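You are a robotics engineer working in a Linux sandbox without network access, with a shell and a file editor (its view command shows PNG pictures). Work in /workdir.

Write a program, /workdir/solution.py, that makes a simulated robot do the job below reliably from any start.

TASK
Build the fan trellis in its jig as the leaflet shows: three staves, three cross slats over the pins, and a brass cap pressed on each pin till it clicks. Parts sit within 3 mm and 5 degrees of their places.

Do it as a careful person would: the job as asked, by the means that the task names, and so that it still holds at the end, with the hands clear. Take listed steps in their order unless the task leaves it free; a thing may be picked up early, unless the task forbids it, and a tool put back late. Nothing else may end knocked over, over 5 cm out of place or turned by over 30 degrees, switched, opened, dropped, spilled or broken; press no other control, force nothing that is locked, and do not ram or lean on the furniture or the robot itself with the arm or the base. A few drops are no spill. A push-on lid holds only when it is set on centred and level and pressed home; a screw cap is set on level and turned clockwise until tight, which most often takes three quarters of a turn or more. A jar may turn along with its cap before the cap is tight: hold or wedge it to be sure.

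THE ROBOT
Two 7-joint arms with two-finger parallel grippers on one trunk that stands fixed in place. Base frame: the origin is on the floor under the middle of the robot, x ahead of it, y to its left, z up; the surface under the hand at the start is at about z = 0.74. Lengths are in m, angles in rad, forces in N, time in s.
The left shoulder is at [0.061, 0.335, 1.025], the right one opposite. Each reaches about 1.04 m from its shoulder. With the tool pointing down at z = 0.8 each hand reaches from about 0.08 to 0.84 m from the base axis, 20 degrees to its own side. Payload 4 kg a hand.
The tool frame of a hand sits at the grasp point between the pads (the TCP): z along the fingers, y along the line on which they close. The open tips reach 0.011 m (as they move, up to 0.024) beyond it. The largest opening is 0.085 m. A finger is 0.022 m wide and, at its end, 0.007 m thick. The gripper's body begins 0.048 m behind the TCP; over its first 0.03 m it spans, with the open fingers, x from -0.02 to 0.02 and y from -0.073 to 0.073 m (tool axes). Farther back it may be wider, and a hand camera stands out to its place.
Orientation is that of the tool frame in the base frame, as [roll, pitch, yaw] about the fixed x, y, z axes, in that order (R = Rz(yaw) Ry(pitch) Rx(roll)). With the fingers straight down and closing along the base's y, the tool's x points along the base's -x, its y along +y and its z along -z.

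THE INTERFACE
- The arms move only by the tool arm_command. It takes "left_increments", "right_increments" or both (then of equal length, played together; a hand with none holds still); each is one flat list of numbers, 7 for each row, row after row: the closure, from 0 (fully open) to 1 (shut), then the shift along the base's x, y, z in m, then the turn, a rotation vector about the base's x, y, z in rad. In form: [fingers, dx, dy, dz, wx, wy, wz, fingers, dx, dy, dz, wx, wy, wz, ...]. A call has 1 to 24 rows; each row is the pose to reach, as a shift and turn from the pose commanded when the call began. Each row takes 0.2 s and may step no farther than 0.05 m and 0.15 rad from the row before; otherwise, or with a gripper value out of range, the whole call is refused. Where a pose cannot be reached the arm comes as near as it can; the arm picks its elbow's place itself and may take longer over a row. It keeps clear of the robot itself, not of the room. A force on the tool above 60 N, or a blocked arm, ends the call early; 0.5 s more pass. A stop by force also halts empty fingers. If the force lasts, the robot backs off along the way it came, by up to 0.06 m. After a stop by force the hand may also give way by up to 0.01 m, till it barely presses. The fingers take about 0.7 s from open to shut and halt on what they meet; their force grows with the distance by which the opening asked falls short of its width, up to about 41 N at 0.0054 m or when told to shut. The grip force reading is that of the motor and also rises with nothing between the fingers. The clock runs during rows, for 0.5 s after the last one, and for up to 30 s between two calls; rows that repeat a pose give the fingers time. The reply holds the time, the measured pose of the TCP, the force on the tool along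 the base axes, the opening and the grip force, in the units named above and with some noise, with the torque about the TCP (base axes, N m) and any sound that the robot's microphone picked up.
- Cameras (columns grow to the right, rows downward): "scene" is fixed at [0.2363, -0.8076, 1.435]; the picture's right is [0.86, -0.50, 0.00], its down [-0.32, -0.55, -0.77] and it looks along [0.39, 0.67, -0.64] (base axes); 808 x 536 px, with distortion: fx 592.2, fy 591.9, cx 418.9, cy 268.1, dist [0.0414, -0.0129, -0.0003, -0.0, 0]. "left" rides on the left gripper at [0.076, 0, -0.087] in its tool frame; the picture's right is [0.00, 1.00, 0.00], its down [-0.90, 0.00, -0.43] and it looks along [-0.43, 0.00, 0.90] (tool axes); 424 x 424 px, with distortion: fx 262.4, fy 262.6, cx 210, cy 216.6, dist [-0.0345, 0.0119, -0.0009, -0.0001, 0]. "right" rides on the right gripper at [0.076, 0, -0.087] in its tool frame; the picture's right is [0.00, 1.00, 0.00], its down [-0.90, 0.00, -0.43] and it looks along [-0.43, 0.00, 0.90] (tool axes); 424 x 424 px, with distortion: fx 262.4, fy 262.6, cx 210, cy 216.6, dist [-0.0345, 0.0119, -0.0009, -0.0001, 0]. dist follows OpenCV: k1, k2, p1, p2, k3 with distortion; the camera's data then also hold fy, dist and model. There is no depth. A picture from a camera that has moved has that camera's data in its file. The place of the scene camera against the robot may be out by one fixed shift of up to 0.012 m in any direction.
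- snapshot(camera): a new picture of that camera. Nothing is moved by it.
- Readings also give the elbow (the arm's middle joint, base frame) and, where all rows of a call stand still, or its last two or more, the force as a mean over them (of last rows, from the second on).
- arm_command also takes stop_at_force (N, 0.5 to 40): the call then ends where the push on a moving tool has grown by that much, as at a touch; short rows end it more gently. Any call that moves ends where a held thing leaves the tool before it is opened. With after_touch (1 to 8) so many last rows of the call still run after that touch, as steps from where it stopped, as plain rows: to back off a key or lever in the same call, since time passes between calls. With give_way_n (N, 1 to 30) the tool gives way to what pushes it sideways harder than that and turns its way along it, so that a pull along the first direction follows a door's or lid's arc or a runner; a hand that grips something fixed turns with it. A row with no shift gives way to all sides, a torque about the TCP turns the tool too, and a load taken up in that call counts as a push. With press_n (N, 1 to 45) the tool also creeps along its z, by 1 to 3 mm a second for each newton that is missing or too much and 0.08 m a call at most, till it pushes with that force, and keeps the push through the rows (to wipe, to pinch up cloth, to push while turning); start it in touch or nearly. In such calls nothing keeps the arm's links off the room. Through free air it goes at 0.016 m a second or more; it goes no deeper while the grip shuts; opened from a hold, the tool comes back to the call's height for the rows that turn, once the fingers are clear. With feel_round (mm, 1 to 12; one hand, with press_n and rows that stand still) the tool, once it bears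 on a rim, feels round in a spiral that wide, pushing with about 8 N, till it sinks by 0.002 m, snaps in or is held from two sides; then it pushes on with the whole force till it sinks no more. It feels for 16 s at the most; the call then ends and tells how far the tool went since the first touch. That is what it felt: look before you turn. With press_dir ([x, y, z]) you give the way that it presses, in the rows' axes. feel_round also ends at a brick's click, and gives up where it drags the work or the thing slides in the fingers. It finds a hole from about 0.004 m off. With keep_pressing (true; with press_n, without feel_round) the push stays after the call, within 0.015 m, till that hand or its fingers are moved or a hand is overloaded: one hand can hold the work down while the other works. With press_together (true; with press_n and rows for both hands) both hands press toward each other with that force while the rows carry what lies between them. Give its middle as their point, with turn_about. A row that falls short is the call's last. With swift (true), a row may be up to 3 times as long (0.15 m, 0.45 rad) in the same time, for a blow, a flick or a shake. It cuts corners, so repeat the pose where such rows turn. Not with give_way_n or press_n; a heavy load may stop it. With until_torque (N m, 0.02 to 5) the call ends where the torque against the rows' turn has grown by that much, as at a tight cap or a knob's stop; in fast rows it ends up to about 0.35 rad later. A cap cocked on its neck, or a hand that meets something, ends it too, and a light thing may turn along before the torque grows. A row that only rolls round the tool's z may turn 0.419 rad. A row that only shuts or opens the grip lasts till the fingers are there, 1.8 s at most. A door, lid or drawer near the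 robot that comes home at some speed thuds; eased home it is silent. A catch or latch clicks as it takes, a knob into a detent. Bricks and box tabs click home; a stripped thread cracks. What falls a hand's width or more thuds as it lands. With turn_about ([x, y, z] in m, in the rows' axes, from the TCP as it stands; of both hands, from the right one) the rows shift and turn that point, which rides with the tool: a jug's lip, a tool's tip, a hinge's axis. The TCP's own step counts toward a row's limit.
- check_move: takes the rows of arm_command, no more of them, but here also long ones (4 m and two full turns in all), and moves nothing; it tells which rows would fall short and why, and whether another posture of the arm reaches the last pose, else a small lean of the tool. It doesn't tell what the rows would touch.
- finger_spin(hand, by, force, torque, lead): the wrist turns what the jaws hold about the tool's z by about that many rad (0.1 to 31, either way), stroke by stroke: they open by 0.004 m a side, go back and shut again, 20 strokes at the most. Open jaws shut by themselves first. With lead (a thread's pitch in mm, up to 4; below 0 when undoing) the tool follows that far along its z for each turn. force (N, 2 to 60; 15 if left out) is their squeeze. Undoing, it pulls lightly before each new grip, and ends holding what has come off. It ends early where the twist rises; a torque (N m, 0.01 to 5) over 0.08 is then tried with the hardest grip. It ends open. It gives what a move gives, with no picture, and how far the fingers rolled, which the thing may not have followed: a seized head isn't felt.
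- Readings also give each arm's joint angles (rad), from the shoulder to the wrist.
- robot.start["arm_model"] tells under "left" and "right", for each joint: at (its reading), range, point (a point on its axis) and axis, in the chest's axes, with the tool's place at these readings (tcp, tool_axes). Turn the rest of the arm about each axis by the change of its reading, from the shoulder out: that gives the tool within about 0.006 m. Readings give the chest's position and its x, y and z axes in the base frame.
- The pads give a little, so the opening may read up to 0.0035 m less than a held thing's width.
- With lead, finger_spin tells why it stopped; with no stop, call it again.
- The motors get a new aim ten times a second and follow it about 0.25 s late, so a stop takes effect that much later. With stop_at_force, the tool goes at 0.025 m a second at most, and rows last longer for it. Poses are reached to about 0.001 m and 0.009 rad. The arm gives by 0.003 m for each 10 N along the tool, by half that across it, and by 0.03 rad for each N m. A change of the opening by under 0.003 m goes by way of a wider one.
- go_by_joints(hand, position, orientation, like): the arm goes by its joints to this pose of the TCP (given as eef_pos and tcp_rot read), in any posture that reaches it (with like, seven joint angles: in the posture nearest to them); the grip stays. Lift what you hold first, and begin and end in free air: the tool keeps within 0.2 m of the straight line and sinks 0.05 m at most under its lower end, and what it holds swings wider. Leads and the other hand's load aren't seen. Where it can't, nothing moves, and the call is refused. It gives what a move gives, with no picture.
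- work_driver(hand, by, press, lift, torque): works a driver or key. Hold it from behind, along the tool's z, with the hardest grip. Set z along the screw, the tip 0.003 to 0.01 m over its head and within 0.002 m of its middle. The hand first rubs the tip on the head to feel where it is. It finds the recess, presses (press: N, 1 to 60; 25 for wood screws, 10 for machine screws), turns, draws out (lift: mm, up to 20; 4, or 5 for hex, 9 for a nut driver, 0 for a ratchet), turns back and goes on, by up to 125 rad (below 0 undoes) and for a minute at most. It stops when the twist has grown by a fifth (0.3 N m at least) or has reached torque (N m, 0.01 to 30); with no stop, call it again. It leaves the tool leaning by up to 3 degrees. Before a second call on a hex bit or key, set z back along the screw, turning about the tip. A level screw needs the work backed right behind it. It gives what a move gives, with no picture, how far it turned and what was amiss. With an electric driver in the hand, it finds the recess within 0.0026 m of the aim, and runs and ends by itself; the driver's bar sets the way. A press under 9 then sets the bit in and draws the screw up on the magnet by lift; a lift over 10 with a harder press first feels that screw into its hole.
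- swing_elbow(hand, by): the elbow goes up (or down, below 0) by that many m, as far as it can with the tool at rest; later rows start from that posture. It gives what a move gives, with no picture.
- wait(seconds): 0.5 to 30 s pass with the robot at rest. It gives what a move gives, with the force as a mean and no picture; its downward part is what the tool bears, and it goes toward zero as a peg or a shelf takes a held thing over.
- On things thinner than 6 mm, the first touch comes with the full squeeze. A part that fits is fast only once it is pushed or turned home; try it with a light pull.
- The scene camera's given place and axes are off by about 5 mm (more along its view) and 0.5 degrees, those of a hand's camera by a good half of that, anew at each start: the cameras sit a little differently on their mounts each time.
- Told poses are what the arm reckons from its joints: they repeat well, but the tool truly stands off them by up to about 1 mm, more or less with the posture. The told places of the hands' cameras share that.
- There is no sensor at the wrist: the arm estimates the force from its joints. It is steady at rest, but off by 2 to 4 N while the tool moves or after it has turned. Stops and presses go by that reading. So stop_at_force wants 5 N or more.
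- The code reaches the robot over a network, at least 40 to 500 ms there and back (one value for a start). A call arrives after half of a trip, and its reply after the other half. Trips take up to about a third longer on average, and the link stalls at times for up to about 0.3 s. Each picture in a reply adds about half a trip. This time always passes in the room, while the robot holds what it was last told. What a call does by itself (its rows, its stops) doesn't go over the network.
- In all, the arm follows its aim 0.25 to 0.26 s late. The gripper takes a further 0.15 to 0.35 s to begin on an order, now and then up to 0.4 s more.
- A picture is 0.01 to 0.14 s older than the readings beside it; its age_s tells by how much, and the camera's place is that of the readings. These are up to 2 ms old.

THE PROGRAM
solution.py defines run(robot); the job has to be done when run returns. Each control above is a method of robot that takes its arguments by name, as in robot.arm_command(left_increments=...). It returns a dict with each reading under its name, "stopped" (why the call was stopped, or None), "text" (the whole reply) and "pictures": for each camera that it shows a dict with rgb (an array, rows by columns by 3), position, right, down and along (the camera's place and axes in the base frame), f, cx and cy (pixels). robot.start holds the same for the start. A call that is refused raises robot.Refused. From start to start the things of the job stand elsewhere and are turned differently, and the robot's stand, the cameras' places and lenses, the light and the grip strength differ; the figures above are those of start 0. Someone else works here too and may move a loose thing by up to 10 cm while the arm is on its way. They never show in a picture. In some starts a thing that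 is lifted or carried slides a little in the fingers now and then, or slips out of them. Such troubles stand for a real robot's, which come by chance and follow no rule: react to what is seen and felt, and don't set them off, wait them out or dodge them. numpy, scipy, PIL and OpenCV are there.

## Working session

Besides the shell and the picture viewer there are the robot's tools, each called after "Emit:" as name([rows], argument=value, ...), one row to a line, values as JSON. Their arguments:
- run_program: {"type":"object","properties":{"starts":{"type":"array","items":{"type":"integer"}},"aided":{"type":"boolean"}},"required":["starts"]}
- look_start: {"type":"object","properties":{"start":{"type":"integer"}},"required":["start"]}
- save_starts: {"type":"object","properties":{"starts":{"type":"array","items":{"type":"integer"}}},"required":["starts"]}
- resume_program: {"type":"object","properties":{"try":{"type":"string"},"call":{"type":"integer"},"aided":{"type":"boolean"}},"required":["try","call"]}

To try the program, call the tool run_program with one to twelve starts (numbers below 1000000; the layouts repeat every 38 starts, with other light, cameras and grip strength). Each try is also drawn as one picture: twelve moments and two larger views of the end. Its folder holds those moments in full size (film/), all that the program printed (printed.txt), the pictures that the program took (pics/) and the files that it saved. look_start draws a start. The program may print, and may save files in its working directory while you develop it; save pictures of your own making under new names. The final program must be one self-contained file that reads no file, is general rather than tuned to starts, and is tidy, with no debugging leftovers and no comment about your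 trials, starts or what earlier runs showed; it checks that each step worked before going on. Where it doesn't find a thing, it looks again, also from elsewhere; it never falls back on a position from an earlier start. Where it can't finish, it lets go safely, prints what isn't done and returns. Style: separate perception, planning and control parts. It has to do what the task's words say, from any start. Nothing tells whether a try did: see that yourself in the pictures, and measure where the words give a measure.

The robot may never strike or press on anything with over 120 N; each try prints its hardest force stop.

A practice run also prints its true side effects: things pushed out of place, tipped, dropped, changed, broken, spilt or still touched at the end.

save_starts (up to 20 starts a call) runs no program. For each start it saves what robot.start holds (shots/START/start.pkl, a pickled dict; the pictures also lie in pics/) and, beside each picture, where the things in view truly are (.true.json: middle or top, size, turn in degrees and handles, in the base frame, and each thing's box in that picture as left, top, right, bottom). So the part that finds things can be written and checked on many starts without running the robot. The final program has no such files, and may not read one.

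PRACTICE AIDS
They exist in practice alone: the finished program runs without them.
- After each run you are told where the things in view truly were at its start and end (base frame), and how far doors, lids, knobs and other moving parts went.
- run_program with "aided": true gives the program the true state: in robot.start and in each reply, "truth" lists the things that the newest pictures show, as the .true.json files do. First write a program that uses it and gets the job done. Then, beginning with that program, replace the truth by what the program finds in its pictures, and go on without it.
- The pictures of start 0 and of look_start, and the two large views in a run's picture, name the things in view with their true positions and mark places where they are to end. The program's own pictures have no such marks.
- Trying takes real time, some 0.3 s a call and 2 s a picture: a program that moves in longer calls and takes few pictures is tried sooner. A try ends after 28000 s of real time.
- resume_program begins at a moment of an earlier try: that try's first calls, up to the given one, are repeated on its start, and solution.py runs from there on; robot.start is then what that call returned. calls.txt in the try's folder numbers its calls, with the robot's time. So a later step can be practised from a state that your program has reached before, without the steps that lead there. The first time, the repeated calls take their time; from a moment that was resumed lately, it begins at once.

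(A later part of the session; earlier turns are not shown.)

```bash
cd /workdir; cat src/60_arm.py src/70_job.py | head -c 29500
```

```text
# ==================================================================================================
# CONTROL
# ==================================================================================================

class Setback(Exception):
    """A step did not work out; the job looks round again and takes it up anew."""


class Arm:
    """One arm with its gripper and camera.

    `aim` is the pose that it was last told to take; `sag` is how far it stands below its readings.
    """

    ROWS_PER_CALL = 22

    def __init__(self, robot, hand):
        self.robot, self.hand = robot, hand
        chest = frame_of(robot.start["chest axes"], robot.start["chest position"])
        self.chain = Chain(robot.start["arm_model"][hand], chest)
        self.camera = Camera(hand)
        self.opening, self.sag, self.parked, self.clicks = FULL_GAP, 0.0, False, 0
        self.load = self.grasp = self.lie = None
        self._read(robot.start)
        self.aim = self.pose

    def _read(self, reply):
        axes = Rotation.from_euler("xyz", reply[f"{self.hand}_tcp_rot"]).as_matrix()
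        self.pose = shift(z=-self.sag) @ frame(axes, reply[f"{self.hand}_eef_pos"])
        self.joints = np.array(reply[f"{self.hand}_joint angles"])
        self.force = np.array(reply[f"{self.hand}_force"])
        self.gap = reply[f"{self.hand}_finger_gap"]
        self.clicks += any(sound in str(reply.get("heard")) for sound in ("snap", "click"))

    @property
    def lag(self):
        """How far the tool is held off its aim; the arm is springy, so this tells of a push."""
        return self.pose[:3, 3] - self.aim[:3, 3]

    def _command(self, control, goal, **arguments):
        try:
            reply = control(**arguments)
        except self.robot.Refused as refusal:
            raise Setback(f"a move of the {self.hand} arm was refused: {refusal}") from refusal
        self._read(reply)
        self.aim = self.pose if reply["stopped"] else goal
        if reply["stopped"]:
            raise Setback(f"the {self.hand} arm was stopped: {reply['stopped']}")
        if self.load and not self.holds():
            raise Setback(f"the {self.load.shape.name} is no longer in the fingers")

    def holds(self):
        return self.gap > self.grasp.width / 2

    def follow(self, poses, **options):
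        closure = float(np.clip(1 - self.opening / FULL_GAP, 0, 1))
        for first in range(0, len(poses), self.ROWS_PER_CALL):
            batch = poses[first:first + self.ROWS_PER_CALL]
            rows = [[closure, *(pose[:3, 3] - self.aim[:3, 3]), *rotvec(pose[:3, :3] @ self.aim[:3, :3].T)]
                    for pose in batch]
            options[f"{self.hand}_increments"] = np.ravel(rows).tolist()
            self._command(self.robot.arm_command, batch[-1], **options)

    def slide(self, goal, step, **options):
        """Goes straight to a pose nearby, by `step` a row, and comes to rest."""
        self.follow(glide(self.aim, goal, step) + [goal], **options)

    def home_in(self, goal):
        """Goes to a pose in free air nearby, and makes up for what it falls short by."""
        for _ in range(4):
            self.slide(goal, 5 * MM)
            lag = self.lag
            self.aim = shift(z=-lag[2]) @ self.pose
            if norm(lag[:2]) < 0.3 * MM:
                break
        self.aim = shift(z=np.clip(self.lag[2], -1 * MM, 1 * MM)) @ self.aim

    def rise(self, height):
        """Goes up, square to the jaws so that the fingers sweep nothing along."""
        across = self.aim[:3, 1]
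        self.slide(shift(*height * unit(UP - across * across[2])) @ self.aim, 10 * MM)

    def set_fingers(self, opening):
        self.opening = opening
        self.follow([self.aim])

    def grip(self, lie, grasp):
        self.set_fingers(0)
        trace("grip", self.gap / MM, self.lag / MM)
        if not -4 * MM < self.gap - grasp.width < 2.5 * MM:
            self.set_fingers(grasp.opening)
            raise Setback(f"the fingers did not close on the {lie.shape.name}")
        self.load = Body(lie.shape, inverse(grasp.tool) @ lie.local, hand=self.hand)
        self.lie, self.grasp = lie, grasp

    def release(self):
        self.load = None
        self.set_fingers(self.grasp.opening)

    def swing_to(self, goal):
        """Goes by the joints to a pose in free air, which also brings the elbow up."""
        joints = self.chain.posture(goal)
        if joints is None:
            raise Setback(f"the {self.hand} arm has no posture for a pose")
        self._command(self.robot.go_by_joints, goal, hand=self.hand, like=joints.tolist(),
                      position=(goal[:3, 3] + self.sag * UP).tolist(),
                      orientation=Rotation.from_matrix(goal[:3, :3]).as_euler("xyz").tolist())

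    def travel(self, goal, room):
        """Goes to a pose over all that lies about."""
        points = hand_points(round(self.gap if self.load else self.opening, 2))
        if self.load:
            points = np.vstack([points, carry(self.load.local, self.load.shape.corners)])

        def go(pose):
            route = plan_route(self.chain, self.joints, self.aim, pose, points, room, 0.025 if self.load else 0.045)
            if route:
                self.follow(route + [pose])
            return bool(route)

        self.parked = False
        if not go(goal):
            hub = at_hub(self.chain, self.aim, straight=True)
            if not go(hub):
                self.rise(0.06)
                self.slide(hub, 0.03)
            with suppress(Setback):
                self.swing_to(hub)
            if not go(goal):
                self.swing_to(at_hub(self.chain, goal, straight=True))
                if not go(goal):
                    raise Setback(f"the {self.hand} arm finds no way to its goal")
        for _ in range(2):
            miss = offset(goal, self.pose)
            if norm(miss[:3]) < 3 * MM and norm(miss[3:]) < 1.5 * DEG:
                return
            trace("SHORT", miss / slack(1, 1))
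            self.aim = self.pose
            if norm(miss[:3]) < 15 * MM:
                self.slide(goal, 5 * MM)
        self.aim = self.pose
        raise Setback(f"the {self.hand} arm fell short of its goal")

    def look(self):
        view = View(self.robot.snapshot(camera=self.hand)["pictures"][self.hand], self.camera, self.gap, self.sag)
        self.aim = view.told
        return view


class Job:
    """The steps of the leaflet. Each is checked, and is taken up anew after a setback."""

    TRIES = 10
    HOVER = 37 * MM
    POISE = 5 * MM

    def __init__(self, robot):
        self.arms = [Arm(robot, hand) for hand in ("left", "right")]
        self.bench = Bench()
        self.surveys, self.calibrated, self.fresh = 0, [], False
        self.inspected, self.troubles, self.slot, self.focus = set(), [], None, None

    def build(self):
        """Builds as much as it can, in the leaflet's order; tells whether the last look bears it all out."""
        failures = Counter()
        while True:
            tasks = [task for task in self.bench.open_slots() or ["last look"] if failures[task] < self.TRIES]
            if not tasks:
                return False
            try:
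                if not self.fresh:
                    self.clear_hands()
                    self.survey()
                elif isinstance(tasks[0], Slot):
                    self.fill(*self.choose(tasks))
                else:
                    self.last_look()
                    return True
            except Setback as setback:
                task = self.slot or tasks[0]
                print(f"{task}: {setback}")
                failures[task] += 1
                self.troubles += [] if self.focus is None else [self.focus]
                self.fresh = False
            self.slot = self.focus = None

    def shunned(self, places):
        """A cost for places near which something went wrong before."""
        return sum((norm(places[..., :2] - place[:2]) < 0.02 for place in self.troubles), np.zeros(places.shape[:-1]))

    # ---- moving about and looking ----

    def parking(self, arm):
        return frame(pointing_down(0), (0.4, PARKING_Y * arm.chain.side, TABLE_Z + 0.18))

    def park(self, arm):
        if not arm.parked:
            arm.travel(self.parking(arm), Room(self.bench))
            if abs(arm.joints[Chain.SWIVEL]) > 0.4:
                arm.swing_to(self.parking(arm))
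            arm.parked = True

    def travel(self, arm, goal, opening=None):
        """Takes an arm to a pose, with the other one out of the way."""
        for other in self.arms:
            if other is not arm:
                self.park(other)
        arm.opening = arm.opening if opening is None else opening
        arm.travel(goal, Room(self.bench))

    def overview(self, arm, places):
        views = []
        for pose in plan_overviews(arm.chain, places, Room(self.bench)):
            self.travel(arm, pose, None if arm.load else FULL_GAP)
            views.append(arm.look())
        return views

    def look_at(self, arm, target, distance, count, slant=0.35):
        views, room = [], Room(self.bench)
        for _ in range(count):
            pose = plan_view(arm.chain, arm.aim, target, distance, 0.35 if views else slant, views, room)
            if pose is None:
                raise Setback("there is no way to look at it closely")
            self.travel(arm, pose, FULL_GAP)
            views.append(arm.look())
        return views

    def survey(self):
        """Finds everything on the table anew, from other viewpoints each time."""
        dx, dy = 0.03 * np.sin(2.4 * self.surveys), 0.05 * np.sin(1.7 * self.surveys)
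        self.surveys += 1
        places = [(0.46, 0.42), (0.63, 0.42), (0.8, 0.42), (0.8, 0.13), (0.63, 0.13), (0.46, 0.13)]
        views = {}
        for arm in self.arms:
            views[arm] = self.overview(arm, [(x + dx, (y + dy) * arm.chain.side) for x, y in places])
            if arm not in self.calibrated:
                calibrate(views[arm])
        every = [view for arm in self.arms for view in views[arm]]
        top = TopView(every)
        if not self.bench.find_fixtures(top, every):
            raise Setback("the board or the jig is not to be seen")
        for arm in reversed(self.arms):
            if arm not in self.calibrated:
                self.calibrate(arm, views[arm])
        self.bench.find_parts(top, every)
        trace("survey", *self.bench.bodies())
        self.fresh = True

    def calibrate(self, arm, earlier):
        """Finds the camera's seat and the arm's sag on the jig, and corrects earlier views."""
        jig = self.bench.jig
        views = self.look_at(arm, jig.place, 0.24, 3)
        if not all(self.bench.track([view]) for view in views):
            raise Setback("the jig is not where it was")
        calibrate(views, jig)
        underside = carry(jig.pose, box(steps(165, 5), steps(110, 5), (-12,)))
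        sag = np.clip((underside[:, 2] - resting_z(underside, [self.bench.board])).min(), -5 * MM, 5 * MM)
        trace("calibrated", arm.hand, sag / MM, offset(CAMERA_MOUNT, arm.camera.local) / slack(1, 1))
        arm.sag, arm.aim, jig.local = sag, shift(z=-sag) @ arm.aim, shift(z=-sag) @ jig.local
        for view in earlier:
            view.told = view.local = shift(z=-sag) @ view.told
        self.calibrated.append(arm)

    def nearest_arm(self, place):
        return min(self.arms, key=lambda arm: norm(place - arm.chain.shoulder) + 0.12 * arm.parked)

    def last_look(self):
        """Checks the whole trellis; the hand stays high above it."""
        jig, arm = self.bench.jig, self.nearest_arm(self.bench.jig.place)
        views = self.look_at(arm, jig.place, 0.24, 2) + self.overview(arm, [jig.place[:2]])
        if not self.bench.track(views):
            raise Setback("the jig is not where it was")
        self.bench.review(views)
        if self.bench.open_slots():
            raise Setback("a part is not in its place")

    def inspect(self, part, placed):
        """Looks at a loose part from several sides; gives the views."""
        self.focus, arm = part.place, self.nearest_arm(part.place)
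        if part.shape is CAP:
            views = self.look_at(arm, part.place, 0.17, 3, slant=0)
        else:
            views = self.look_at(arm, part.place, 0.22 if part.shape in STAVES else 0.19, 2)
        on_jig = JIG.solids[0].distance(carry(inverse(self.bench.jig.pose), part.place) * (1, 1, 0)) < 1 * MM
        if on_jig and not self.bench.track(views, part):
            raise Setback("the jig is not where it was")
        if not (placed and self.bench.confirm(views, part, 0.6) or self.bench.identify(views, part)):
            raise Setback(f"the {part.shape.name} is not where it was")
        self.inspected.add(part)
        return views

    # ---- one part ----

    def choose(self, slots):
        """The slot to fill next, and the part to fill it with."""
        alike = STAVES if slots[0].shape in STAVES else SLATS if slots[0].shape in SLATS else (CAP,)
        needed = sum(slot.shape in alike and slot not in self.bench.built for step in LEAFLET for slot in step)
        options = []
        for rank, part in enumerate(part for part in self.bench.loose if part.shape in alike):
            unsure = part.shape in STAVES and part not in self.inspected
            for turn_of_slot, slot in enumerate(slot for slot in slots if part.shape is slot.shape or unsure):
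                distance = norm(part.place - self.bench.seat(slot)[:3, 3])
                doubt = 1.5 * (part.shape is not slot.shape or rank >= needed) + self.shunned(part.place)
                # What lies on top of other things, or nearly in a slot already, comes first.
                cost = distance + doubt + 0.1 * turn_of_slot - 30 * part.place[2] * (alike != (CAP,)) - 3 * (distance < 0.015)
                options.append((cost, slot, part))
        if not options:
            raise Setback("no such part is to be seen")
        return min(options, key=lambda option: option[0])[1:]

    def fill(self, slot, part):
        """Works on a part until it sits in a slot or clicks home, unless it proves of another kind."""
        self.slot, placed = slot, False
        for attempt in range(7):
            views = self.inspect(part, placed and slot.shape is not CAP)
            if part.shape is not slot.shape:
                return
            if self.bench.sits_in(part, slot):
                if slot.shape is CAP:
                    self.press_with_tips(part, slot)
                break
            self.bench.ground(part)
            part, placed, clicked = self.advance(part, slot, views, choosy=attempt == 0)
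            if clicked:
                break
        else:
            raise Setback("the part does not come to sit right")
        self.bench.build_in(part, slot)
        trace("BUILT", str(slot))

    def advance(self, part, slot, views, choosy):
        """Moves a part into its slot, or else to a free spot where it can be gripped better.

        Gives the part, whether it went into the slot, and whether it clicked.
        """
        if choosy and self.shunned(part.place) % 3 == 2:
            self.drag(part)
            return part, False, False
        lie, room = Lie(part), Room(self.bench, part)
        seats = seatings(self.bench.seat(slot), slot.shape)
        to_slot = lie.upright and plan_transfer(self.arms, lie, lambda grasp: (seats, 0), room)
        to_hand = lie.needs_both_hands and plan_transfer(self.arms, lie, lambda grasp: (meetings(lie, room), 0), room)
        if to_hand:
            return self.put_aside(self.hand_over(self.pick(to_hand, part, views))), False, False
        awkward = not to_slot or choosy and to_slot.cost > 10
        to_spot = awkward and plan_regrasp(self.arms, self.bench, part, slot, self.shunned)
        if to_spot:
            return self.set_down(self.pick(to_spot, part, views), to_spot.end), False, False
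        if not to_slot:
            self.drag(part)
            return part, False, False
        part, clicked = self.place(self.pick(to_slot, part, views), slot)
        return part, True, clicked

    def pick(self, transfer, part, views):
        """Grips a loose part as a transfer says; gives the arm that holds it."""
        arm, grasp = transfer.arm, transfer.grasp
        self.travel(arm, shift(z=self.HOVER) @ transfer.start @ grasp.tool, grasp.opening + 0.02)
        views = [view for view in views if view.camera is arm.camera] + [arm.look()]
        if not self.bench.confirm(views, part, 0.35 if part.shape is CAP else 0.45):
            raise Setback(f"the {part.shape.name} has been moved")
        self.bench.ground(part)
        start = frame(transfer.start[:3, :3], part.place) if part.shape is CAP else Lie(part).frames[0]
        goal = start @ grasp.tool
        arm.set_fingers(grasp.opening)
        above = shift(z=20 * MM) @ goal
        arm.follow(glide(arm.aim, above, 10 * MM) + glide(above, goal, 5 * MM) + [goal])
        trace("down", arm.lag / MM)
        if arm.lag[2] > 2.5 * MM:
            raise Setback("the fingers came down on something")
        arm.grip(transfer.lie, grasp)
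        self.bench.loose.remove(part)
        self.focus = None
        return arm

    def hand_over(self, giver):
        """Passes a long part to the other hand, which takes it a side further round; gives that arm."""
        taker, room = next(arm for arm in self.arms if arm is not giver), Room(self.bench)
        plan = plan_handover(giver, taker, room)
        if plan is None:
            raise Setback("the hands cannot meet to turn the part over")
        held, lie, grasp, taken = plan

        def way_out(arm, pose):
            back = pose @ shift(z=-0.04)
            return back, shift(y=0.15 * arm.chain.side) @ back

        self.travel(giver, held @ giver.grasp.tool)
        back, aside = way_out(taker, taken @ grasp.tool)
        taker.opening = grasp.opening + 0.01
        taker.travel(aside, room)
        taker.slide(back, 0.02)
        taker.slide(taken @ grasp.tool, 5 * MM)
        taker.grip(lie, grasp)
        giver.release()
        back, aside = way_out(giver, giver.aim)
        giver.slide(back, 8 * MM)
        giver.slide(aside, 0.03)
        return taker

    def let_go(self, arm):
        """Opens the fingers and lifts them clear; gives the part, which now counts as loose."""
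        part = Body(arm.load.shape, arm.pose @ arm.load.local)
        self.bench.loose.append(part)
        arm.release()
        arm.rise(self.HOVER)
        return part

    def set_down(self, arm, end):
        self.focus, goal = end[:3, 3], end @ arm.grasp.tool
        self.travel(arm, shift(z=20 * MM) @ goal)
        arm.slide(goal, 4 * MM)
        trace("set down", arm.lag / MM)
        if arm.lag[2] > 6 * MM:
            raise Setback("something lies on the spot")
        return self.let_go(arm)

    def put_aside(self, arm):
        """Sets the held part down on a free spot nearby; gives the part."""
        spots, free = free_spots(self.bench, arm.load.shape)
        places = spots[free][:, :3, 3]
        costs = spot_costs(places, arm.pose[:3, 3], arm.load.shape) + 3 * self.shunned(places)
        ends = settings_down(arm.lie, np.eye(4), spots[free], costs)
        _, end = cheapest(arm.chain, *ends(arm.grasp), arm.grasp, Room(self.bench))
        if end is None:
            raise Setback("there is no free spot for the held part")
        return self.set_down(arm, end)

    def place(self, arm, slot):
        """Puts the held part into its slot; gives the part, and whether it clicked home."""
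        clicks = arm.clicks
        for _ in range(3):
            seat = self.take_aim(arm, slot)
            if seat is None:
                self.find_jig(arm)
            elif slot.shape is CAP and self.set_on_pin(arm, seat):
                self.press(arm, clicks, 40)
                return self.let_go(arm), arm.clicks > clicks
            elif slot.shape is not CAP and self.lower(arm, seat):
                return self.let_go(arm), False
        raise Setback("the part does not go in")

    def take_aim(self, arm, slot):
        """Hovers over a slot; gives the pose that the load is to take, or None if the jig is gone."""
        seat = self.bench.seat(slot)
        _, end = cheapest(arm.chain, seatings(seat, slot.shape), 0, arm.grasp, Room(self.bench))
        if end is None:
            raise Setback("the slot cannot be reached with this grip")
        height = self.HOVER - carry(slot.local, slot.shape.corners)[:, 2].min()
        views = []
        for pose in plan_aiming(arm.chain, shift(z=height) @ end @ arm.grasp.tool, slot.shape, Room(self.bench)):
            self.travel(arm, pose)
            views.append(arm.look())
            if not self.bench.track(views, arm.load):
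                return None
        if not self.bench.track_load(views, arm.load):
            raise Setback("the part does not sit right in the fingers")
        found = self.bench.find_pin(views, slot, arm.load) if slot.shape is CAP else self.bench.seat(slot)
        if found is None:
            raise Setback("the pin is not bare")
        found = found @ inverse(seat) @ end
        arm.slide(shift(z=height) @ found @ inverse(arm.load.local), 10 * MM)
        return found

    def find_jig(self, arm):
        x, y, _ = self.bench.jig.place
        views = self.overview(arm, [(x + dx, y + dy) for dx, dy in ((-0.05, 0.1), (0.1, 0.1), (0.1, -0.1), (-0.05, -0.1))])
        if not views or not self.bench.find_fixtures(TopView(views), views, arm.load):
            raise Setback("the jig is not where it was")

    def over(self, pose, height):
        return shift(*self.bench.jig.pose[:3, 2] * height) @ pose

    def lower(self, arm, seat):
        """Lowers a stave or slat home, feeling round if it catches; tells whether it got there."""
        goal = seat @ inverse(arm.load.local)
        arm.home_in(self.over(goal, 25 * MM if arm.load.shape in SLATS else 14 * MM))
        for depth in (1, 3, 5):
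            target = self.over(goal, -depth * MM)
            arm.slide(target, 2.5 * MM)
            trace("lowered", arm.lag / MM)
            if arm.lag[2] > 0.7 * MM:
                break
        for radius in (1 * MM, 2 * MM):
            if arm.lag[2] > 3.2 * MM:
                angles = np.arange(13) * np.pi / 6
                arm.follow([shift(radius * np.cos(a), radius * np.sin(a)) @ target for a in angles] + [target] * 2)
                trace("WIGGLED", arm.lag / MM)
        return arm.lag[2] <= 3.2 * MM

    def set_on_pin(self, arm, seat):
        """Brings the cap's mouth over the pin's tip, lets it centre itself there, and grips it anew."""
        goal, tool = seat @ inverse(arm.load.local), arm.grasp.tool
        lowest = carry(tool, hand_points(round(arm.grasp.width, 3)))[:, 2].min()
        deep = replace(arm.grasp, tool=shift(z=-5 * MM - lowest) @ tool)
        for x, y in ((0, 0), (1.5, 0), (-1.5, 0), (0, 2), (0, -2)):
            tried = shift(*seat[:3, :3] @ (x * MM, y * MM, 0)) @ goal
            arm.home_in(self.over(tried, 13 * MM))
            arm.slide(self.over(tried, 6.3 * MM), 2 * MM)
            trace("entered", arm.lag / MM)
            if arm.lag[2] < 2.2 * MM:
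                arm.release()
                arm.slide(self.over(seat @ deep.tool, 1.5 * MM), 2 * MM)
                arm.grip(arm.lie, deep)
                return True
            arm.slide(self.over(tried, 13 * MM), 2 * MM)
        return False

    def press(self, arm, clicks, most):
        """Presses down in short steps, until a step after a new click or up to `most` newtons."""
        up, start, rest = self.bench.jig.pose[:3, 2], arm.pose[:3, 3], arm.force
        for _ in range(16):
            drift, clicked = arm.pose[:3, 3] - start, arm.clicks > clicks
            arm.slide(shift(*-3 * MM * up - 0.6 * (drift - up * (drift @ up))) @ arm.aim, 2 * MM)
            if clicked or (arm.force - rest) @ up > most:
                break
        trace("press", (arm.pose[:3, 3] - start) / MM, arm.lag / MM, arm.force - rest, arm.clicks - clicks)
        arm.slide(frame(arm.aim[:3, :3], start + up * min(0, (arm.pose[:3, 3] - start) @ up + 1 * MM)), 4 * MM)

    def reach_with_tips(self, place, part):
        """Brings the tips of shut fingers just over a place on a part; gives the arm."""
        plan = plan_touch(self.arms, place, Room(self.bench, part))
        if plan is None:
            raise Setback(f"no hand gets at the {part.shape.name}")
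        arm, pose = plan
        self.travel(arm, shift(z=25 * MM) @ pose, opening=0)
        arm.home_in(shift(z=self.POISE) @ pose)
        return arm

    def press_with_tips(self, cap, slot):
        """Presses home a cap that stands on its pin."""
        arm = self.reach_with_tips(carry(self.bench.seat(slot), 7.5 * MM * UP), cap)
        clicks = arm.clicks
        self.press(arm, clicks, 45)
        if arm.clicks == clicks:
            print(f"{slot}: pressed hard, but no click was heard")
        arm.rise(self.HOVER)

    def drag(self, part):
        """Draws a part that cannot be gripped into the open, with the finger tips lightly on it."""
        way = plan_drag(part, self.nearest_arm(part.place).chain.hub, Room(self.bench, part))
        top = np.r_[part.place[:2], resting_z(part.place[None], [part])]
        arm = self.reach_with_tips(top + 4 * MM * unit(way), part)
        arm.slide(shift(z=-self.POISE - 2 * MM) @ arm.aim, 2 * MM)
        arm.slide(shift(*way) @ arm.aim, 3 * MM)
        trace("DRAGGED", way / MM, arm.lag / MM)
        arm.rise(self.HOVER)
        part.local = shift(*0.7 * way) @ part.local

    def clear_hands(self):
        """Sets down what a hand still holds, and lifts the hands clear of all things."""
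        for arm in self.arms:
            if arm.load and arm.holds():
                self.put_aside(arm)
            arm.load = self.focus = None
            if arm.aim[2, 3] < TABLE_Z + 0.11:
                arm.rise(TABLE_Z + 0.12 - arm.aim[2, 3])

    def begin(self):
        """Brings both elbows up and the hands out to the sides."""
        for arm in self.arms:
            with suppress(Setback):
                arm.swing_to(self.parking(arm))
                arm.parked = True

    def finish(self):
        """Leaves both hands empty and clear; with no free spot, a load is set down where it is."""
        with suppress(Setback):
            self.clear_hands()
        for arm in (arm for arm in self.arms if arm.load):
            with suppress(Setback):
                arm.slide(shift(z=TABLE_Z - arm.aim[2, 3]) @ arm.aim, 4 * MM, stop_at_force=6)
            with suppress(Setback):
                self.let_go(arm)


def run(robot):
    job = Job(robot)
    job.begin()
    try:
        done = job.build()
    finally:
        job.finish()
    undone = [str(slot) for step in LEAFLET for slot in step if slot not in job.bench.built]
    print("The trellis is built." if done else "Not done: " + ", ".join(undone or ["the last look"]))
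```

```bash
cd /workdir; cat src/60_arm.py src/70_job.py | tail -c +29400
```

```text
(no output)
```

```bash
cd /workdir; cat src/40_detect.py | head -c 29800
```

```text
CAMERA_SLACK = slack((3, 3, 5), 0.3)


def calibrate(views, jig=None):
    """Finds a camera's true seat from the finger pads in its pictures, and from the jig if given."""
    camera = views[0].camera
    pads = Body(make_gripper(views[0].gap), np.eye(4), hand=camera.hand)
    if jig is None:
        loose = {camera: (CAMERA_MOUNT, CAMERA_SLACK * (1, 1, 1, 0.1, 0.1, 1))}
        return fit(views, [pads], loose, reaches=(24, 14, 8, 4, 2))
    loose = {camera: (CAMERA_MOUNT, CAMERA_SLACK), jig: (jig.local, slack(5, 2))}
    return fit(views, [pads, jig], loose, reaches=(5, 3, 2, 2))


class TopView:
    """Several views laid out on the work surface: rows run along x, columns along y."""

    CORNER = np.array([0.16, -0.76])
    CELL = 2 * MM
    SIZE = (430, 760)

    def __init__(self, views):
        grid = np.dstack([*(np.indices(self.SIZE) * self.CELL + self.CORNER[:, None, None]),
                          np.full(self.SIZE, JIG_Z - 3 * MM)]).astype(np.float32)
        sums, weights = np.zeros((*self.SIZE, 4), np.float32), np.full(self.SIZE, 1e-9, np.float32)
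        for camera in dict.fromkeys(view.camera for view in views):
            layers = []
            for view in (v for v in views if v.camera is camera):
                pixels = view.project(grid)
                steep = (view.eye[2, 3] - JIG_Z) / norm(grid - view.eye[:3, 3])
                layers.append((view.sample(pixels), view.shows(pixels) * steep ** 16))
            if camera.references is None:
                camera.references = self._references(np.vstack([c[weight > 0][::7] for c, weight in layers]))
            for colours, weight in layers:
                sums += self._classes(colours, *camera.references) * weight[..., None]
                weights += weight
        self.known = (weights > 1e-8).astype(np.float32)
        self.green, self.white, self.dark, self.redwood = cv2.split(sums / weights[..., None])

    @staticmethod
    def _references(colours):
        """The colours of the table and of the green board in one camera."""
        low, high = np.percentile(colours[:, RED], (3, 75))
        level = (colours[:, RED] - low) / (high - low)
        return np.median(colours[level > 0.75], 0), np.median(colours[level < 0.25], 0)

    @staticmethod
    def _classes(colours, table, board):
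        span = max(table[RED] - board[RED], 0.15)
        redness = (colours[..., RED] - board[RED]) / span
        blue = colours[..., LIGHT] - colours[..., GOLD]
        pale = np.clip((0.65 * min(board[GOLD], table[GOLD]) - colours[..., GOLD]) / 0.05 + 0.5, 0, 1)
        white = pale * np.clip((blue - table[LIGHT] + table[GOLD] + 0.15) / 0.2, 0, 1)
        green = np.clip((0.45 - redness) / 0.2, 0, 1) * (1 - white)
        disc = cv2.getStructuringElement(cv2.MORPH_ELLIPSE, (17, 17))
        dark = np.clip(cv2.morphologyEx(colours[..., LIGHT], cv2.MORPH_BLACKHAT, disc) - 0.3, 0, 1) * (redness < 0.9)
        ridge = cv2.morphologyEx(redness, cv2.MORPH_TOPHAT, disc)
        redwood = np.clip(np.minimum(redness - 1.1, ridge - 0.15) / 0.35, 0, 1)
        lit = np.clip(colours[..., LIGHT] - table[LIGHT] + 1.6, 0.2, 1)
        return np.dstack([green, white, dark, redwood * lit])

    def best(self, layers, angles, coarse=1):
        """For each cell the best score of some templates over all angles, and the angle that has it.

        A layer is a map and its template: convex polygons, each with its total weight.
        """
        cell = self.CELL * coarse
        radius = int(max(norm(p[:, :2]).max() for _, template in layers for p, _ in template) / cell) + 2
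        maps = [cv2.blur(image.astype(np.float32), (2 * coarse - 1,) * 2)[::coarse, ::coarse] for image, _ in layers]
        top, top_angle = np.full(maps[0].shape, -np.inf), np.zeros(maps[0].shape)
        for angle in angles:
            score = 0
            for image, (_, template) in zip(maps, layers):
                kernel = np.zeros((2 * radius + 1,) * 2, np.float32)
                for polygon, weight in template:
                    corners = (carry(turn(z=angle), polygon)[:, 1::-1] / cell + radius) * 16
                    patch = cv2.fillConvexPoly(np.zeros_like(kernel), cv2.convexHull(corners.astype(np.int32)), 1, shift=4)
                    kernel += patch * (weight / patch.sum())
                score = score + cv2.filter2D(image, -1, kernel, borderType=cv2.BORDER_CONSTANT)
            top_angle[score > top] = angle
            top = np.maximum(top, score)
        return top, top_angle

    def peaks(self, layers, angles, coarse=1, apart=(0.1, 0.1)):
        """Yields the score and the pose at z = 0 of the best matches, the best first."""
        top, top_angle = self.best(layers, angles, coarse)
        places = np.dstack(np.indices(top.shape)) * self.CELL * coarse + self.CORNER
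        while top.max() > 0:
            index = np.unravel_index(top.argmax(), top.shape)
            pose = shift(*places[index]) @ turn(z=top_angle[index])
            yield top[index], pose
            top[np.all(np.abs((places - places[index]) @ pose[:2, :2]) < apart, -1)] = 0


def showing(views, body, most=3):
    """The views that show most of a body, from nearest."""
    points = carry(body.pose, body.shape.samples[::7])
    worth = [view.shows(view.project(points)).mean() / norm(view.eye[:3, 3] - body.place) for view in views]
    return [views[i] for i in np.argsort(worth)[::-1][:most] if worth[i] > 0]


def refine(views, body, give, others=(), reaches=(7, 4, 2, 2)):
    return fit(views, [body], {body: (body.local, give)}, others, reaches)


def shove(views, body, shifts, others):
    """Moves a body by the one of some shifts that the views bear out best; gives its contrast."""
    outlines = [o for o in (Outline(view, [body], others) for view in views) if len(o.body)]
    contrast = sum((o.contrast(shifts @ o.view.local[:3, :3].T if body.hand else shifts) for o in outlines), -norm(shifts))
    body.local = shift(*shifts[contrast.argmax()]) @ body.local
    return contrast.max()


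def find_board(top, views):
    template = [(rectangle(160, 420, 0), 1.0)]
    for _, pose in itertools.islice(top.peaks([(top.green, template)], np.arange(-12, 13, 2) * DEG, 2), 1):
        board = Body(BOARD, pose @ shift(z=BOARD_Z))
        if refine(views, board, slack((10, 10, 0.1), (0.01, 0.01, 2)), reaches=(12, 6, 3)).share() > 0.25:
            return board
    return None


def find_jig(top, views, built=(), others=()):
    """The jig's pose, or None; `built` is what already lies in it."""
    plate = [(rectangle(170, 115, 0), 2.0), (rectangle(186, 131, 0), -1.4)]
    blocks = [(solid.points, 1 / 18) for solid in JIG.solids[1:]]
    layers = [(top.white - 0.3 * top.known, plate), (top.dark, blocks)]
    found = []
    for _, pose in itertools.islice(top.peaks(layers, np.arange(0, 360, 3) * DEG, 2), 3):
        for way in (0, np.pi):
            jig = Body(JIG, pose @ shift(z=JIG_Z) @ turn(z=way))
            parts = [Body(part.shape, part.local, jig) for part in built] + list(others)
            match = refine(showing(views, jig, 4), jig, slack((10, 10, 1), (1, 1, 4)), parts, (12, 7, 4, 2, 2))
            found.append((min(match.share(match.material == DARK), match.share()), jig.local))
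        share, pose = max(found, key=lambda f: f[0])
        if share > 0.45:
            return pose
    return None


def resting_z(points, below):
    """The height of the highest surface under each point, among the table and some bodies."""
    heights = np.full(len(points), TABLE_Z)
    sky = np.r_[points[:, :2].mean(0), 100.0]
    rays = unit(np.c_[points[:, :2], heights] - sky)
    for body in below:
        back = inverse(body.pose)
        for solid in body.shape.solids:
            heights = np.maximum(heights, sky[2] + rays[:, 2] * solid.entry(carry(back, sky), rays @ back[:3, :3].T))
    return heights


def laid(shape, place, heading, below, roll=0.0):
    """A long part as it would come to rest over a place, slanting if need be."""
    along = np.linspace(-1, 1, 61) * shape.corners[:, 0].max()
    under = resting_z(place + np.outer(along, rot(z=heading)[:, 0]), below)
    slopes = steps(0.3, 0.005)
    heights = (under - np.outer(slopes, along)).max(1) + np.abs(slopes) * MM - carry(turn(x=roll), shape.corners)[:, 2].min()
    axes = rot(z=heading) @ rot(y=-slopes[heights.argmin()]) @ rot(x=roll)
    return Body(shape, frame(axes, (*place[:2], heights.min())))


def brassiness(views, body):
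    """The evidence that a body's brass pieces look more golden than what is round them."""
    centres = [carry(body.pose, solid.middle) for solid in body.shape.solids if solid.material == BRASS]
    total = 0.0
    for view, centre in itertools.product(views, centres):
        pixels = view.project(np.vstack([centre, centre + lathe([(14, 0)], sides=12)]))
        gold = view.sample(pixels[None])[0, :, GOLD]
        total += view.shows(pixels[0]) * 25 * (np.clip((gold[0] - np.median(gold[1:])) / 0.25, 0, 1) - 0.4)
    return total


def telling(match, views):
    """How well a part is borne out, above all by what tells its kind and its way round."""
    body = match.bodies[0]
    ends = np.abs(match.local[:, 0]) > 125 * MM
    upper = match.local[:, 2] > 6.5 * MM
    marks = ends | upper & (np.abs(match.local[:, 1]) < 6.5 * MM) | (body.shape not in STAVES)
    return match.evidence(marks) + 0.15 * match.evidence() + (brassiness(views, body) if body.shape is PINNED else 0)


def best_guess(views, guesses, shifts, give, others, reaches, finalists, worth=None):
    """The match and the body that the views bear out best, of several guesses at one thing."""
    ranked = sorted(guesses, key=lambda body: -shove(views, body, shifts, others))
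    fitted = [(refine(views, body, give, others, reaches), body) for body in ranked[:finalists]]
    return max(fitted, key=lambda pair: worth(pair[0]) if worth else telling(pair[0], views))


def sideways(body, across, heights):
    """Shifts square to a long part, from mm across it and mm upward."""
    return box((0,), across, heights) @ rot(z=heading_of(body.pose)).T


def propped(body, below):
    """Whether a part lies on or against something, so that it need not lie on one of its faces."""
    points = carry(body.pose, body.shape.samples[::3])[:, None] + sideways(body, (-5, 0, 5), (0,))
    return np.ptp(resting_z(np.vstack(points), below)) > 1 * MM


def best_roll(views, match, body, others):
    """The match and the body, rolled off its face if the views bear that out clearly better."""
    guesses = [Body(body.shape, body.pose @ turn(x=side * roll * DEG)) for roll in (12, 24, 36) for side in (-1, 1)]
    shifts = sideways(body, steps(2, 0.5), steps(4, 1))
    rolled = best_guess(views, guesses, shifts, slack(2, 1), others, (3, 2, 2), 3, Match.evidence)
    trace("roll?", match.share(), rolled[0].share(), rolled[1]) if rolled[0].share() > match.share() else 0
    return rolled if rolled[0].share() > match.share() + 0.03 else (match, body)


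def lies_along(views, bar, shape, rolls, others):
    """Guesses at a long part where a bar is seen: at rest on what is known, or as high as the bar."""
    heading, floor = heading_of(bar.pose), [body for body in others if body.shape is BOARD]
    for roll in np.radians(rolls):
        resting = laid(shape, bar.place, heading, others, roll)
        shove(views, resting, sideways(bar, steps(9, 0.75), (0,)), others)
        free = Body(shape, bar.pose @ turn(x=roll))
        lowest = max(-4, (laid(shape, bar.place, heading, floor, roll).place[2] - bar.place[2]) / MM)
        shove(views, free, sideways(bar, steps(5, 1), lowest + np.arange(9)), others)
        yield from (resting, free)


def identify_stave(views, stave, kinds, others, reach):
    """The match and the stave that best explain a bar seen within `reach` mm along this one."""
    bar = Body(stave.shape, levelled(stave.pose))
    shove(views, bar, sideways(bar, steps(10, 1), steps(6, 2) + 3), others)
    match = refine(views, bar, slack((1, 4, 3), (0.04, 2, 2)), others, (10, 7, 4, 2))
    if match.share() < 0.25:
        return match, bar
    rolls = np.arange(180, -180, -45 if propped(bar, others) else -90)
    guesses = [guess for shape in kinds for pose in (bar.pose, bar.pose @ turn(z=np.pi))
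               for guess in lies_along(views, Body(shape, pose), shape, rolls[(np.abs(rolls) <= 90) | (shape is NOTCHED)], others)]
    shifts = np.outer(steps(reach, 1) * MM, bar.pose[:3, 0])
    return best_guess(views, guesses, shifts, slack((4, 2, 1), (0.4, 1, 1)), others, (4, 3, 2, 2), 10)


def identify_slat(views, slat, others):
    guesses = [Body(slat.shape, levelled(slat.pose) @ turn(x=roll * DEG)) for roll in (0, 45, -45, 90)]
    shifts = box(steps(6, 1.5), steps(6, 1.5), steps(8, 4))
    return best_guess(views, guesses, shifts, slack((4, 4, 3), (1, 3, 3)), others, (6, 3, 2, 2), 3)


def identify_cap(views, place, others):
    """The match and the cap, upright, lying or upside down, that best explain what is at a place."""
    ball = Body(CAP, shift(*place))
    shove(views, ball, box(steps(12, 1), steps(12, 1), steps(10, 2)), others)
    found = []
    for tilt, count in ((0, 1), (90, 16), (150, 8), (180, 1)):
        guesses = [Body(CAP, ball.pose @ turn(z=2 * np.pi * k / count) @ turn(y=tilt * DEG)) for k in range(count)]
        found.append(best_guess(views, guesses, box(*[steps(3, 1)] * 3), slack(3, (4, 4, 0.01)), others, (3, 2, 2), 3))
    return max(found, key=lambda pair: pair[0].evidence() + 12 * (pair is found[0]))


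def overlap(body, other):
    """Whether two parts claim much the same room, so that they cannot both be there."""
    axis = np.outer(np.linspace(-0.9, 0.9, 19), (body.shape.corners[:, 0].max(), 0, 0))
    inside = other.shape.solids[0].distance(carry(inverse(other.pose) @ body.pose, axis)) < 1 * MM
    return other.shape not in (JIG, BOARD) and inside.mean() > 0.2


def behind_board(place, known):
    return any(body.shape is BOARD and carry(inverse(body.pose), place)[0] > 0.155 for body in known)


def plainest(found, known, most):
    """The best borne out of some (evidence, body) pairs, each thing once."""
    chosen = []
    for _, body in sorted(found, key=lambda pair: -pair[0]):
        if not any(overlap(body, other) for other in known + chosen):
            chosen.append(body)
    return chosen[:most]


def find_staves(top, views, known, most):
    bar = [(rectangle(150, 5, 0), 1.0)]
    bar += [(rectangle(150, 2, 0) + (0, side * 15 * MM, 0), -0.3) for side in (-1, 1)]
    bar += [(rectangle(8, 5, 0) + (side * 160 * MM, 0, 0), -0.05) for side in (-1, 1)]
    peaks = top.peaks([(top.redwood, bar)], np.arange(0, 180, 2) * DEG, apart=(0.2, 0.012))
    found = []
    for score, pose in itertools.islice(peaks, 10):
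        staves = [body for body in known + [stave for _, stave in found] if body.shape in STAVES]
        taken = any(np.abs(carry(inverse(stave.pose) @ pose, box((-40, 40), (0,), (0,)) + (0, 0, stave.place[2]))[:, 1:]).max() < 8 * MM
                    for stave in staves)
        if score > 0.25 and len(found) <= most and not taken and not behind_board(pose[:3, 3], known):
            guess = laid(PINNED, pose[:3, 3], heading_of(pose), known)
            match, stave = identify_stave(showing(views, guess), guess, STAVES, known, 50)
            trace("stave?", score, match.share(), telling(match, views), stave)
            if match.share() > 0.35 and score + match.share() > 0.95:
                found.append((score + match.share() + telling(match, views) / 300, stave))
    return plainest(found, known, most)


def spots(view, image, diameter, least, heights):
    """Strengths and places of round bright spots of about this diameter, at the heights that a function gives."""
    sigma = 0.3 * diameter * view.focal[0] / (view.eye[2, 3] - JIG_Z)
    response = cv2.GaussianBlur(image, (0, 0), sigma) - cv2.GaussianBlur(image, (0, 0), 2.5 * sigma)
    rows, columns = np.nonzero((response > least) & (response >= cv2.dilate(response, np.ones((7, 7)))))
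    pixels = np.c_[columns, rows].astype(float)
    keep = view.shows(pixels)
    if not keep.any():
        return []
    rays = np.c_[(pixels[keep] - view.centre) / view.focal, np.ones(keep.sum())]
    for _ in range(3):
        rays[:, :2] += (pixels[keep] - view.pixels(rays)) / view.focal
    rays, eye = rays @ view.eye[:3, :3].T, view.eye[:3, 3]
    places = eye + rays * ((JIG_Z - eye[2]) / np.minimum(rays[:, 2:], -0.1))
    places = eye + rays * ((heights(places) - eye[2])[:, None] / np.minimum(rays[:, 2:], -0.1))
    cells = (places[:, :2] - TopView.CORNER) / TopView.CELL
    within = np.all((cells > 0) & (cells < TopView.SIZE), 1)
    return list(zip(response[rows, columns][keep][within], places[within]))


def distinct(found, apart):
    """The strongest of some spots (strength, place, ...), one for each cluster."""
    chosen = []
    for spot in sorted(found, key=lambda spot: -spot[0]):
        if all(norm(spot[1][:2] - other[1][:2]) > apart for other in chosen):
            chosen.append(spot)
    return chosen


def find_hole_pairs(views, known):
    """Pairs of dark spots in an even, lighter ring: their places, and the places they were seen from."""
    def ringed(view, place):
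        ring = np.vstack([place, place + lathe([(6.5, 0)], sides=10)])
        light = view.sample(view.project(ring)[None])[0, :, LIGHT]
        return np.sort(light[1:])[1] - light[0] > 0.2 and np.ptp(np.sort(light[1:])[2:]) < 0.45

    groups = []
    for view in views:
        dark = spots(view, -view.colours[..., LIGHT], 7 * MM, 0.12, lambda places: np.full(len(places), JIG_Z))
        holes = [(strength, place, view.eye[:3, 3]) for strength, place in dark
                 if ringed(view, place) and not behind_board(place, known)]
        groups.append(distinct(holes, 3 * MM)[:12])
    groups.append(distinct(itertools.chain(*groups), 8 * MM)[:30])
    return [(np.array([a[1], b[1]]), np.array([a[2], b[2]]))
            for holes in groups for a, b in itertools.combinations(holes, 2)]


def slat_evidence(match):
    """How well a slat is borne out by its holes or else by its whole outline; 0 if it is not."""
    slat, along = match.bodies[0], match.local[:, 0]
    ends = [along * side > slat.shape.corners[:, 0].max() - 13 * MM for side in (-1, 1)]
    holes = [(along * side > 0) & (match.material == HOLLOW) for side in (-1, 1)]
    worst_hole, worst_end = min(map(match.share, holes)), min(map(match.evidence, ends))
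    trace("slat?", match.share(), match.seen(), *map(match.share, holes), *map(match.evidence, ends), slat)
    by_holes = min(match.share() - 0.15, worst_hole) > 0.33 and worst_end > -8
    by_outline = match.share() > 0.65 and worst_end > 6
    return max(0.3 * match.evidence() + sum(map(match.evidence, ends + holes)), 1) * (by_holes or by_outline)


def find_slat(views, shape, pairs, known):
    """A list of the one slat, or of none, that has two holes the right way apart."""
    spacing = 2 * pin_place(1, SLATS.index(shape))[1]

    def guess(holes, eyes):
        for _ in range(3):
            slat = laid(shape, holes.mean(0), np.arctan2(*(holes[1] - holes[0])[1::-1]), known)
            heights = carry(slat.pose, [(side * spacing / 2, 0, 4 * MM) for side in (-1, 1)])[:, 2:]
            holes = eyes + (holes - eyes) * (heights - eyes[:, 2:]) / (holes - eyes)[:, 2:]
        sight = unit(slat.place - eyes.mean(0))
        shifts = np.outer(steps(20, 2) * MM, sight)[:, None] + box(steps(2, 1), steps(2, 1), (0,))
        return shove(showing(views, slat), slat, np.vstack(shifts), known), slat

    guesses = [guess(holes, eyes) for holes, eyes in pairs if abs(norm(holes[1] - holes[0]) / spacing - 1) < 0.13]
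    matches = [refine(showing(views, slat), slat, slack((4, 4, 3), (1, 3, 3)), known, (5, 3, 2, 2))
               for slat in plainest(guesses, known, 5)]
    found = [(slat_evidence(match), match.bodies[0]) for match in matches]
    return plainest([pair for pair in found if pair[0] > 0], known, 1)


def find_tipped_slat(top, views, shape, known):
    """The same for a slat that hides its holes, from pale bars on the board or the jig."""
    pine = np.clip(top.known - top.green - top.white - top.dark, 0, 1)
    for body in known:
        for solid in (solid for solid in body.shape.solids if solid.material in (PINE, REDWOOD)):
            cells = (carry(body.pose, solid.points)[:, :2] - top.CORNER) / top.CELL
            cv2.fillConvexPoly(pine, cv2.convexHull(cells[:, ::-1].round().astype(np.int32)), 0.2)
    half = shape.corners[:, 0].max() / MM
    bar = [(rectangle(half, 4, 0), 1.0)]
    bar += [(rectangle(half, 2, 0) + (0, side * 17 * MM, 0), -0.5) for side in (-1, 1)]
    bar += [(rectangle(6, 5, 0) + (side * (half + 10) * MM, 0, 0), -0.1) for side in (-1, 1)]
    peaks = top.peaks([(pine, bar)], np.arange(0, 180, 3) * DEG, apart=(0.1, 0.012))
    found = []
    for _, pose in itertools.islice((peak for peak in peaks if not behind_board(peak[1][:3, 3], known)), 3):
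        guess = laid(shape, pose[:3, 3], heading_of(pose), known)
        match, slat = identify_slat(showing(views, guess), guess, known)
        found.append((slat_evidence(match), slat))
    return plainest([pair for pair in found if pair[0] > 0], known, 1)


def find_caps(views, known):
    """Brass spots that are no pins and no known caps, as upright caps, the plainest first."""
    glints = [spot for view in views for spot in spots(
        view, view.colours[..., GOLD] - 0.7 * np.maximum(view.colours[..., RED], 0), 15 * MM, 0.13,
        lambda p: resting_z(p, known) + 7.5 * MM)]

    def distance(place, materials):
        return min((solid.distance(carry(inverse(body.pose), place)) for body in known
                    for solid in body.shape.solids if solid.material in materials), default=1)

    found = []
    for _, place in distinct(glints, 9 * MM)[:50]:
        cap = Body(CAP, shift(*place))
        near, shifts = showing(views, cap), box(steps(8, 1), steps(8, 1), (0,))
        shifts[:, 2] = resting_z(place + shifts, known) + 7.5 * MM - place[2]
        shove(near, cap, shifts, known)
        share = refine(near, cap, slack((4, 4, 2), 0.1), known, (2, 2)).share()
        doubt = 0.2 * (distance(cap.place, (PINE, REDWOOD)) < 12 * MM) + 0.25 * behind_board(cap.place, known)
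        if share - doubt > 0.28 and distance(cap.place - 6 * MM * UP, (BRASS,)) > 5 * MM:
            found.append((share - doubt, cap))
    return plainest(found, known, 12)


class Bench:
    """What is known to lie on the table: board, jig, the parts built in by slot, the loose parts."""

    def __init__(self):
        self.board = self.jig = None
        self.built, self.loose = {}, []

    def bodies(self, but=None):
        return [body for body in (self.board, self.jig, *self.built.values(), *self.loose) if body and body is not but]

    def find_fixtures(self, top, views, load=None):
        """Finds the board and the jig; tells whether both are known now."""
        self.board = self.board or find_board(top, views)
        pose = find_jig(top, views, self.built.values(), [load] if load else [])
        if pose is not None:
            self.jig = self.jig or Body(JIG, pose)
            self.jig.local = pose
        return self.board is not None and pose is not None

    def open_slots(self):
        """The empty slots of the first step of the leaflet that is not done."""
        empty = ([slot for slot in step if slot not in self.built] for step in LEAFLET)
        return next(filter(None, empty), [])

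    def wanted(self, shapes):
        """Those of some shapes that are not all built in yet."""
        return [shape for shape in shapes if any(slot.shape is shape and slot not in self.built for step in LEAFLET for slot in step)]

    def unseen_slats(self):
        return [shape for shape in SLATS if all(body.shape is not shape for body in self.bodies())]

    def find_parts(self, top, views):
        self.loose = []
        refine(views, self.board, slack((10, 10, 0.01), (0.001, 0.001, 1)), self.bodies())
        self.review(views)
        for slot in self.open_slots():
            part = Body(slot.shape, self.seat(slot))
            share = refine(showing(views, part), part, slack((1, 1, 4), (0.3, 3, 0.5)), self.bodies(), (4, 2, 2)).share()
            trace("in slot?", share, str(slot))
            if share > 0.55:
                self.loose.append(part)
        pairs = find_hole_pairs(views, self.bodies())
        for shape in self.unseen_slats():
            self.loose += find_slat(views, shape, pairs, self.bodies())
        missing = 3 - sum(body.shape in STAVES for body in self.bodies())
        self.loose += find_staves(top, views, self.bodies(), missing) if missing else []
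        for shape in self.unseen_slats():
            self.loose += find_tipped_slat(top, views, shape, self.bodies())
        self.loose += find_caps(views, self.bodies())

    def review(self, views):
        """Strikes off the built-in parts that the views do not bear out."""
        for slot, part in list(self.built.items()):
            copy = Body(part.shape, part.pose)
            match = refine(showing(views, part), copy, slack(1, 0.2), self.bodies(part), (3, 2))
            trace("review", match.share(), str(slot)) if match.share() < 0.6 else 0
            if match.evidence(par=0.38) < 0:
                del self.built[slot]

    def identify(self, views, part):
        """Finds out from close views just how a loose part lies; tells whether it is there."""
        others = self.bodies(part)
        if part.shape is CAP:
            match, found = identify_cap(views, part.place, others)
            if any(overlap(found, other) for other in others if other.shape is not CAP):
                return False
        else:
            match, found = identify_stave(views, part, self.wanted(STAVES), others, 20) if part.shape in STAVES else identify_slat(views, part, others)
            if propped(found, others):
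                match, found = best_roll(views, match, found, others)
        return self._accept(part, found, match)

    def confirm(self, views, part, least=0.45):
        """Whether the newest view shows a part where it was thought to be; its pose gains by the views."""
        found = Body(part.shape, part.pose)
        match = refine(views, found, slack(3, (0.3, 1.5, 1.5)), self.bodies(part), (4, 2, 2))
        return self._accept(part, found, match, least)

    @staticmethod
    def _accept(part, found, match, least=0.42):
        trace("accept", found.shape.name, match.share(), match.share(match.newest), match.seen(match.newest), found)
        if match.share() < least or match.evidence(match.newest, par=least - 0.07) < -3:
            return False
        part.shape, part.local = found.shape, found.pose
        return True

    def ground(self, part):
        """Corrects a part's height by what it rests on; a cap is never sunk into what is under its middle."""
        points, below = carry(part.pose, part.shape.samples), self.bodies(part)
        hover = (points[:, 2] - resting_z(points, below)).min()
        if not -2.5 * MM < hover < 3.5 * MM:
            sunk = points[:, 2].min() - resting_z(part.place[None], below)[0]
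            hover = sunk if part.shape is CAP and -6 * MM < sunk < 0 else 0
        part.local = shift(z=-hover) @ part.local

    def track(self, views, load=None):
        """Fits the jig and what lies in it to close views; tells whether the newest bears that out."""
        jig, before = self.jig, self.jig.local
        others = self.bodies() + ([load] if load else [])
        parts = [part for part in self.built.values() if part.shape is not CAP]
        loose = {part: (part.local, slack((0.7, 0.4, 0.005), (0.002, 0.002, 0.15))) for part in parts}
        shove(views[-1:], jig, box(steps(9, 1), steps(9, 1), (0,)), others)
        match = fit(views, [jig] + parts, {jig: (jig.local, slack((3, 3, 1.5), 1)), **loose}, others)
        trace("track", match.share(), match.share(match.newest), match.share(match.newest & match.of(jig)), jig)
        if match.share(match.newest) > 0.55 and match.share(match.newest & match.of(jig)) > 0.36:
            return True
        jig.local = before
        for part, (local, _) in loose.items():
            part.local = local
        return False

    def track_load(self, views, load):
        """Fits how a part sits in the fingers; tells whether the views bear that out.

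        It sits much as it was gripped, unless it has slid down the fingers and tipped between them.
        """
        others, grip = self.bodies(), Body(None, np.eye(4), hand=load.hand)
        held = Body(load.shape, load.local, grip, load.hand)
        pitches = (0,) if load.shape is CAP else steps(18, 1.5)
        guesses = [Body(load.shape, turn(y=pitch * DEG) @ load.local, hand=load.hand) for pitch in pitches]
        shifts = box(steps(2, 0.5), (0,), steps(6, 0.5) + 4)
        grip.local = max(guesses, key=lambda guess: shove(views[-1:], guess, shifts, others)).local @ inverse(load.local)
        firm = slack((2, 0.3, 0.6), 0.3)
        slid = slack((1.5 if load.shape in STAVES else 0.6, 0.3, 2), (0.3, 3, 0.3))
        for give in (firm, slid) if load.shape is CAP else (slid,):
            match = fit(views, [held], {grip: (np.eye(4), give)}, others, (5, 3, 2, 2))
            if grip.local[0, 3] < 1.5 * MM:
                break
        load.local = held.pose
        trace("load", match.share(), match.seen(), offset(np.eye(4), grip.local) / slack(1, 1), Body(load.shape, views[-1].told @ load.local))
        return match.share(match.newest) > 0.35

    def find_pin(self, views, slot, load):
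        """The seat of a cap by close views of its pin, or None if they show no bare pin."""
        others = self.bodies(self.built[Slot(PINNED
```

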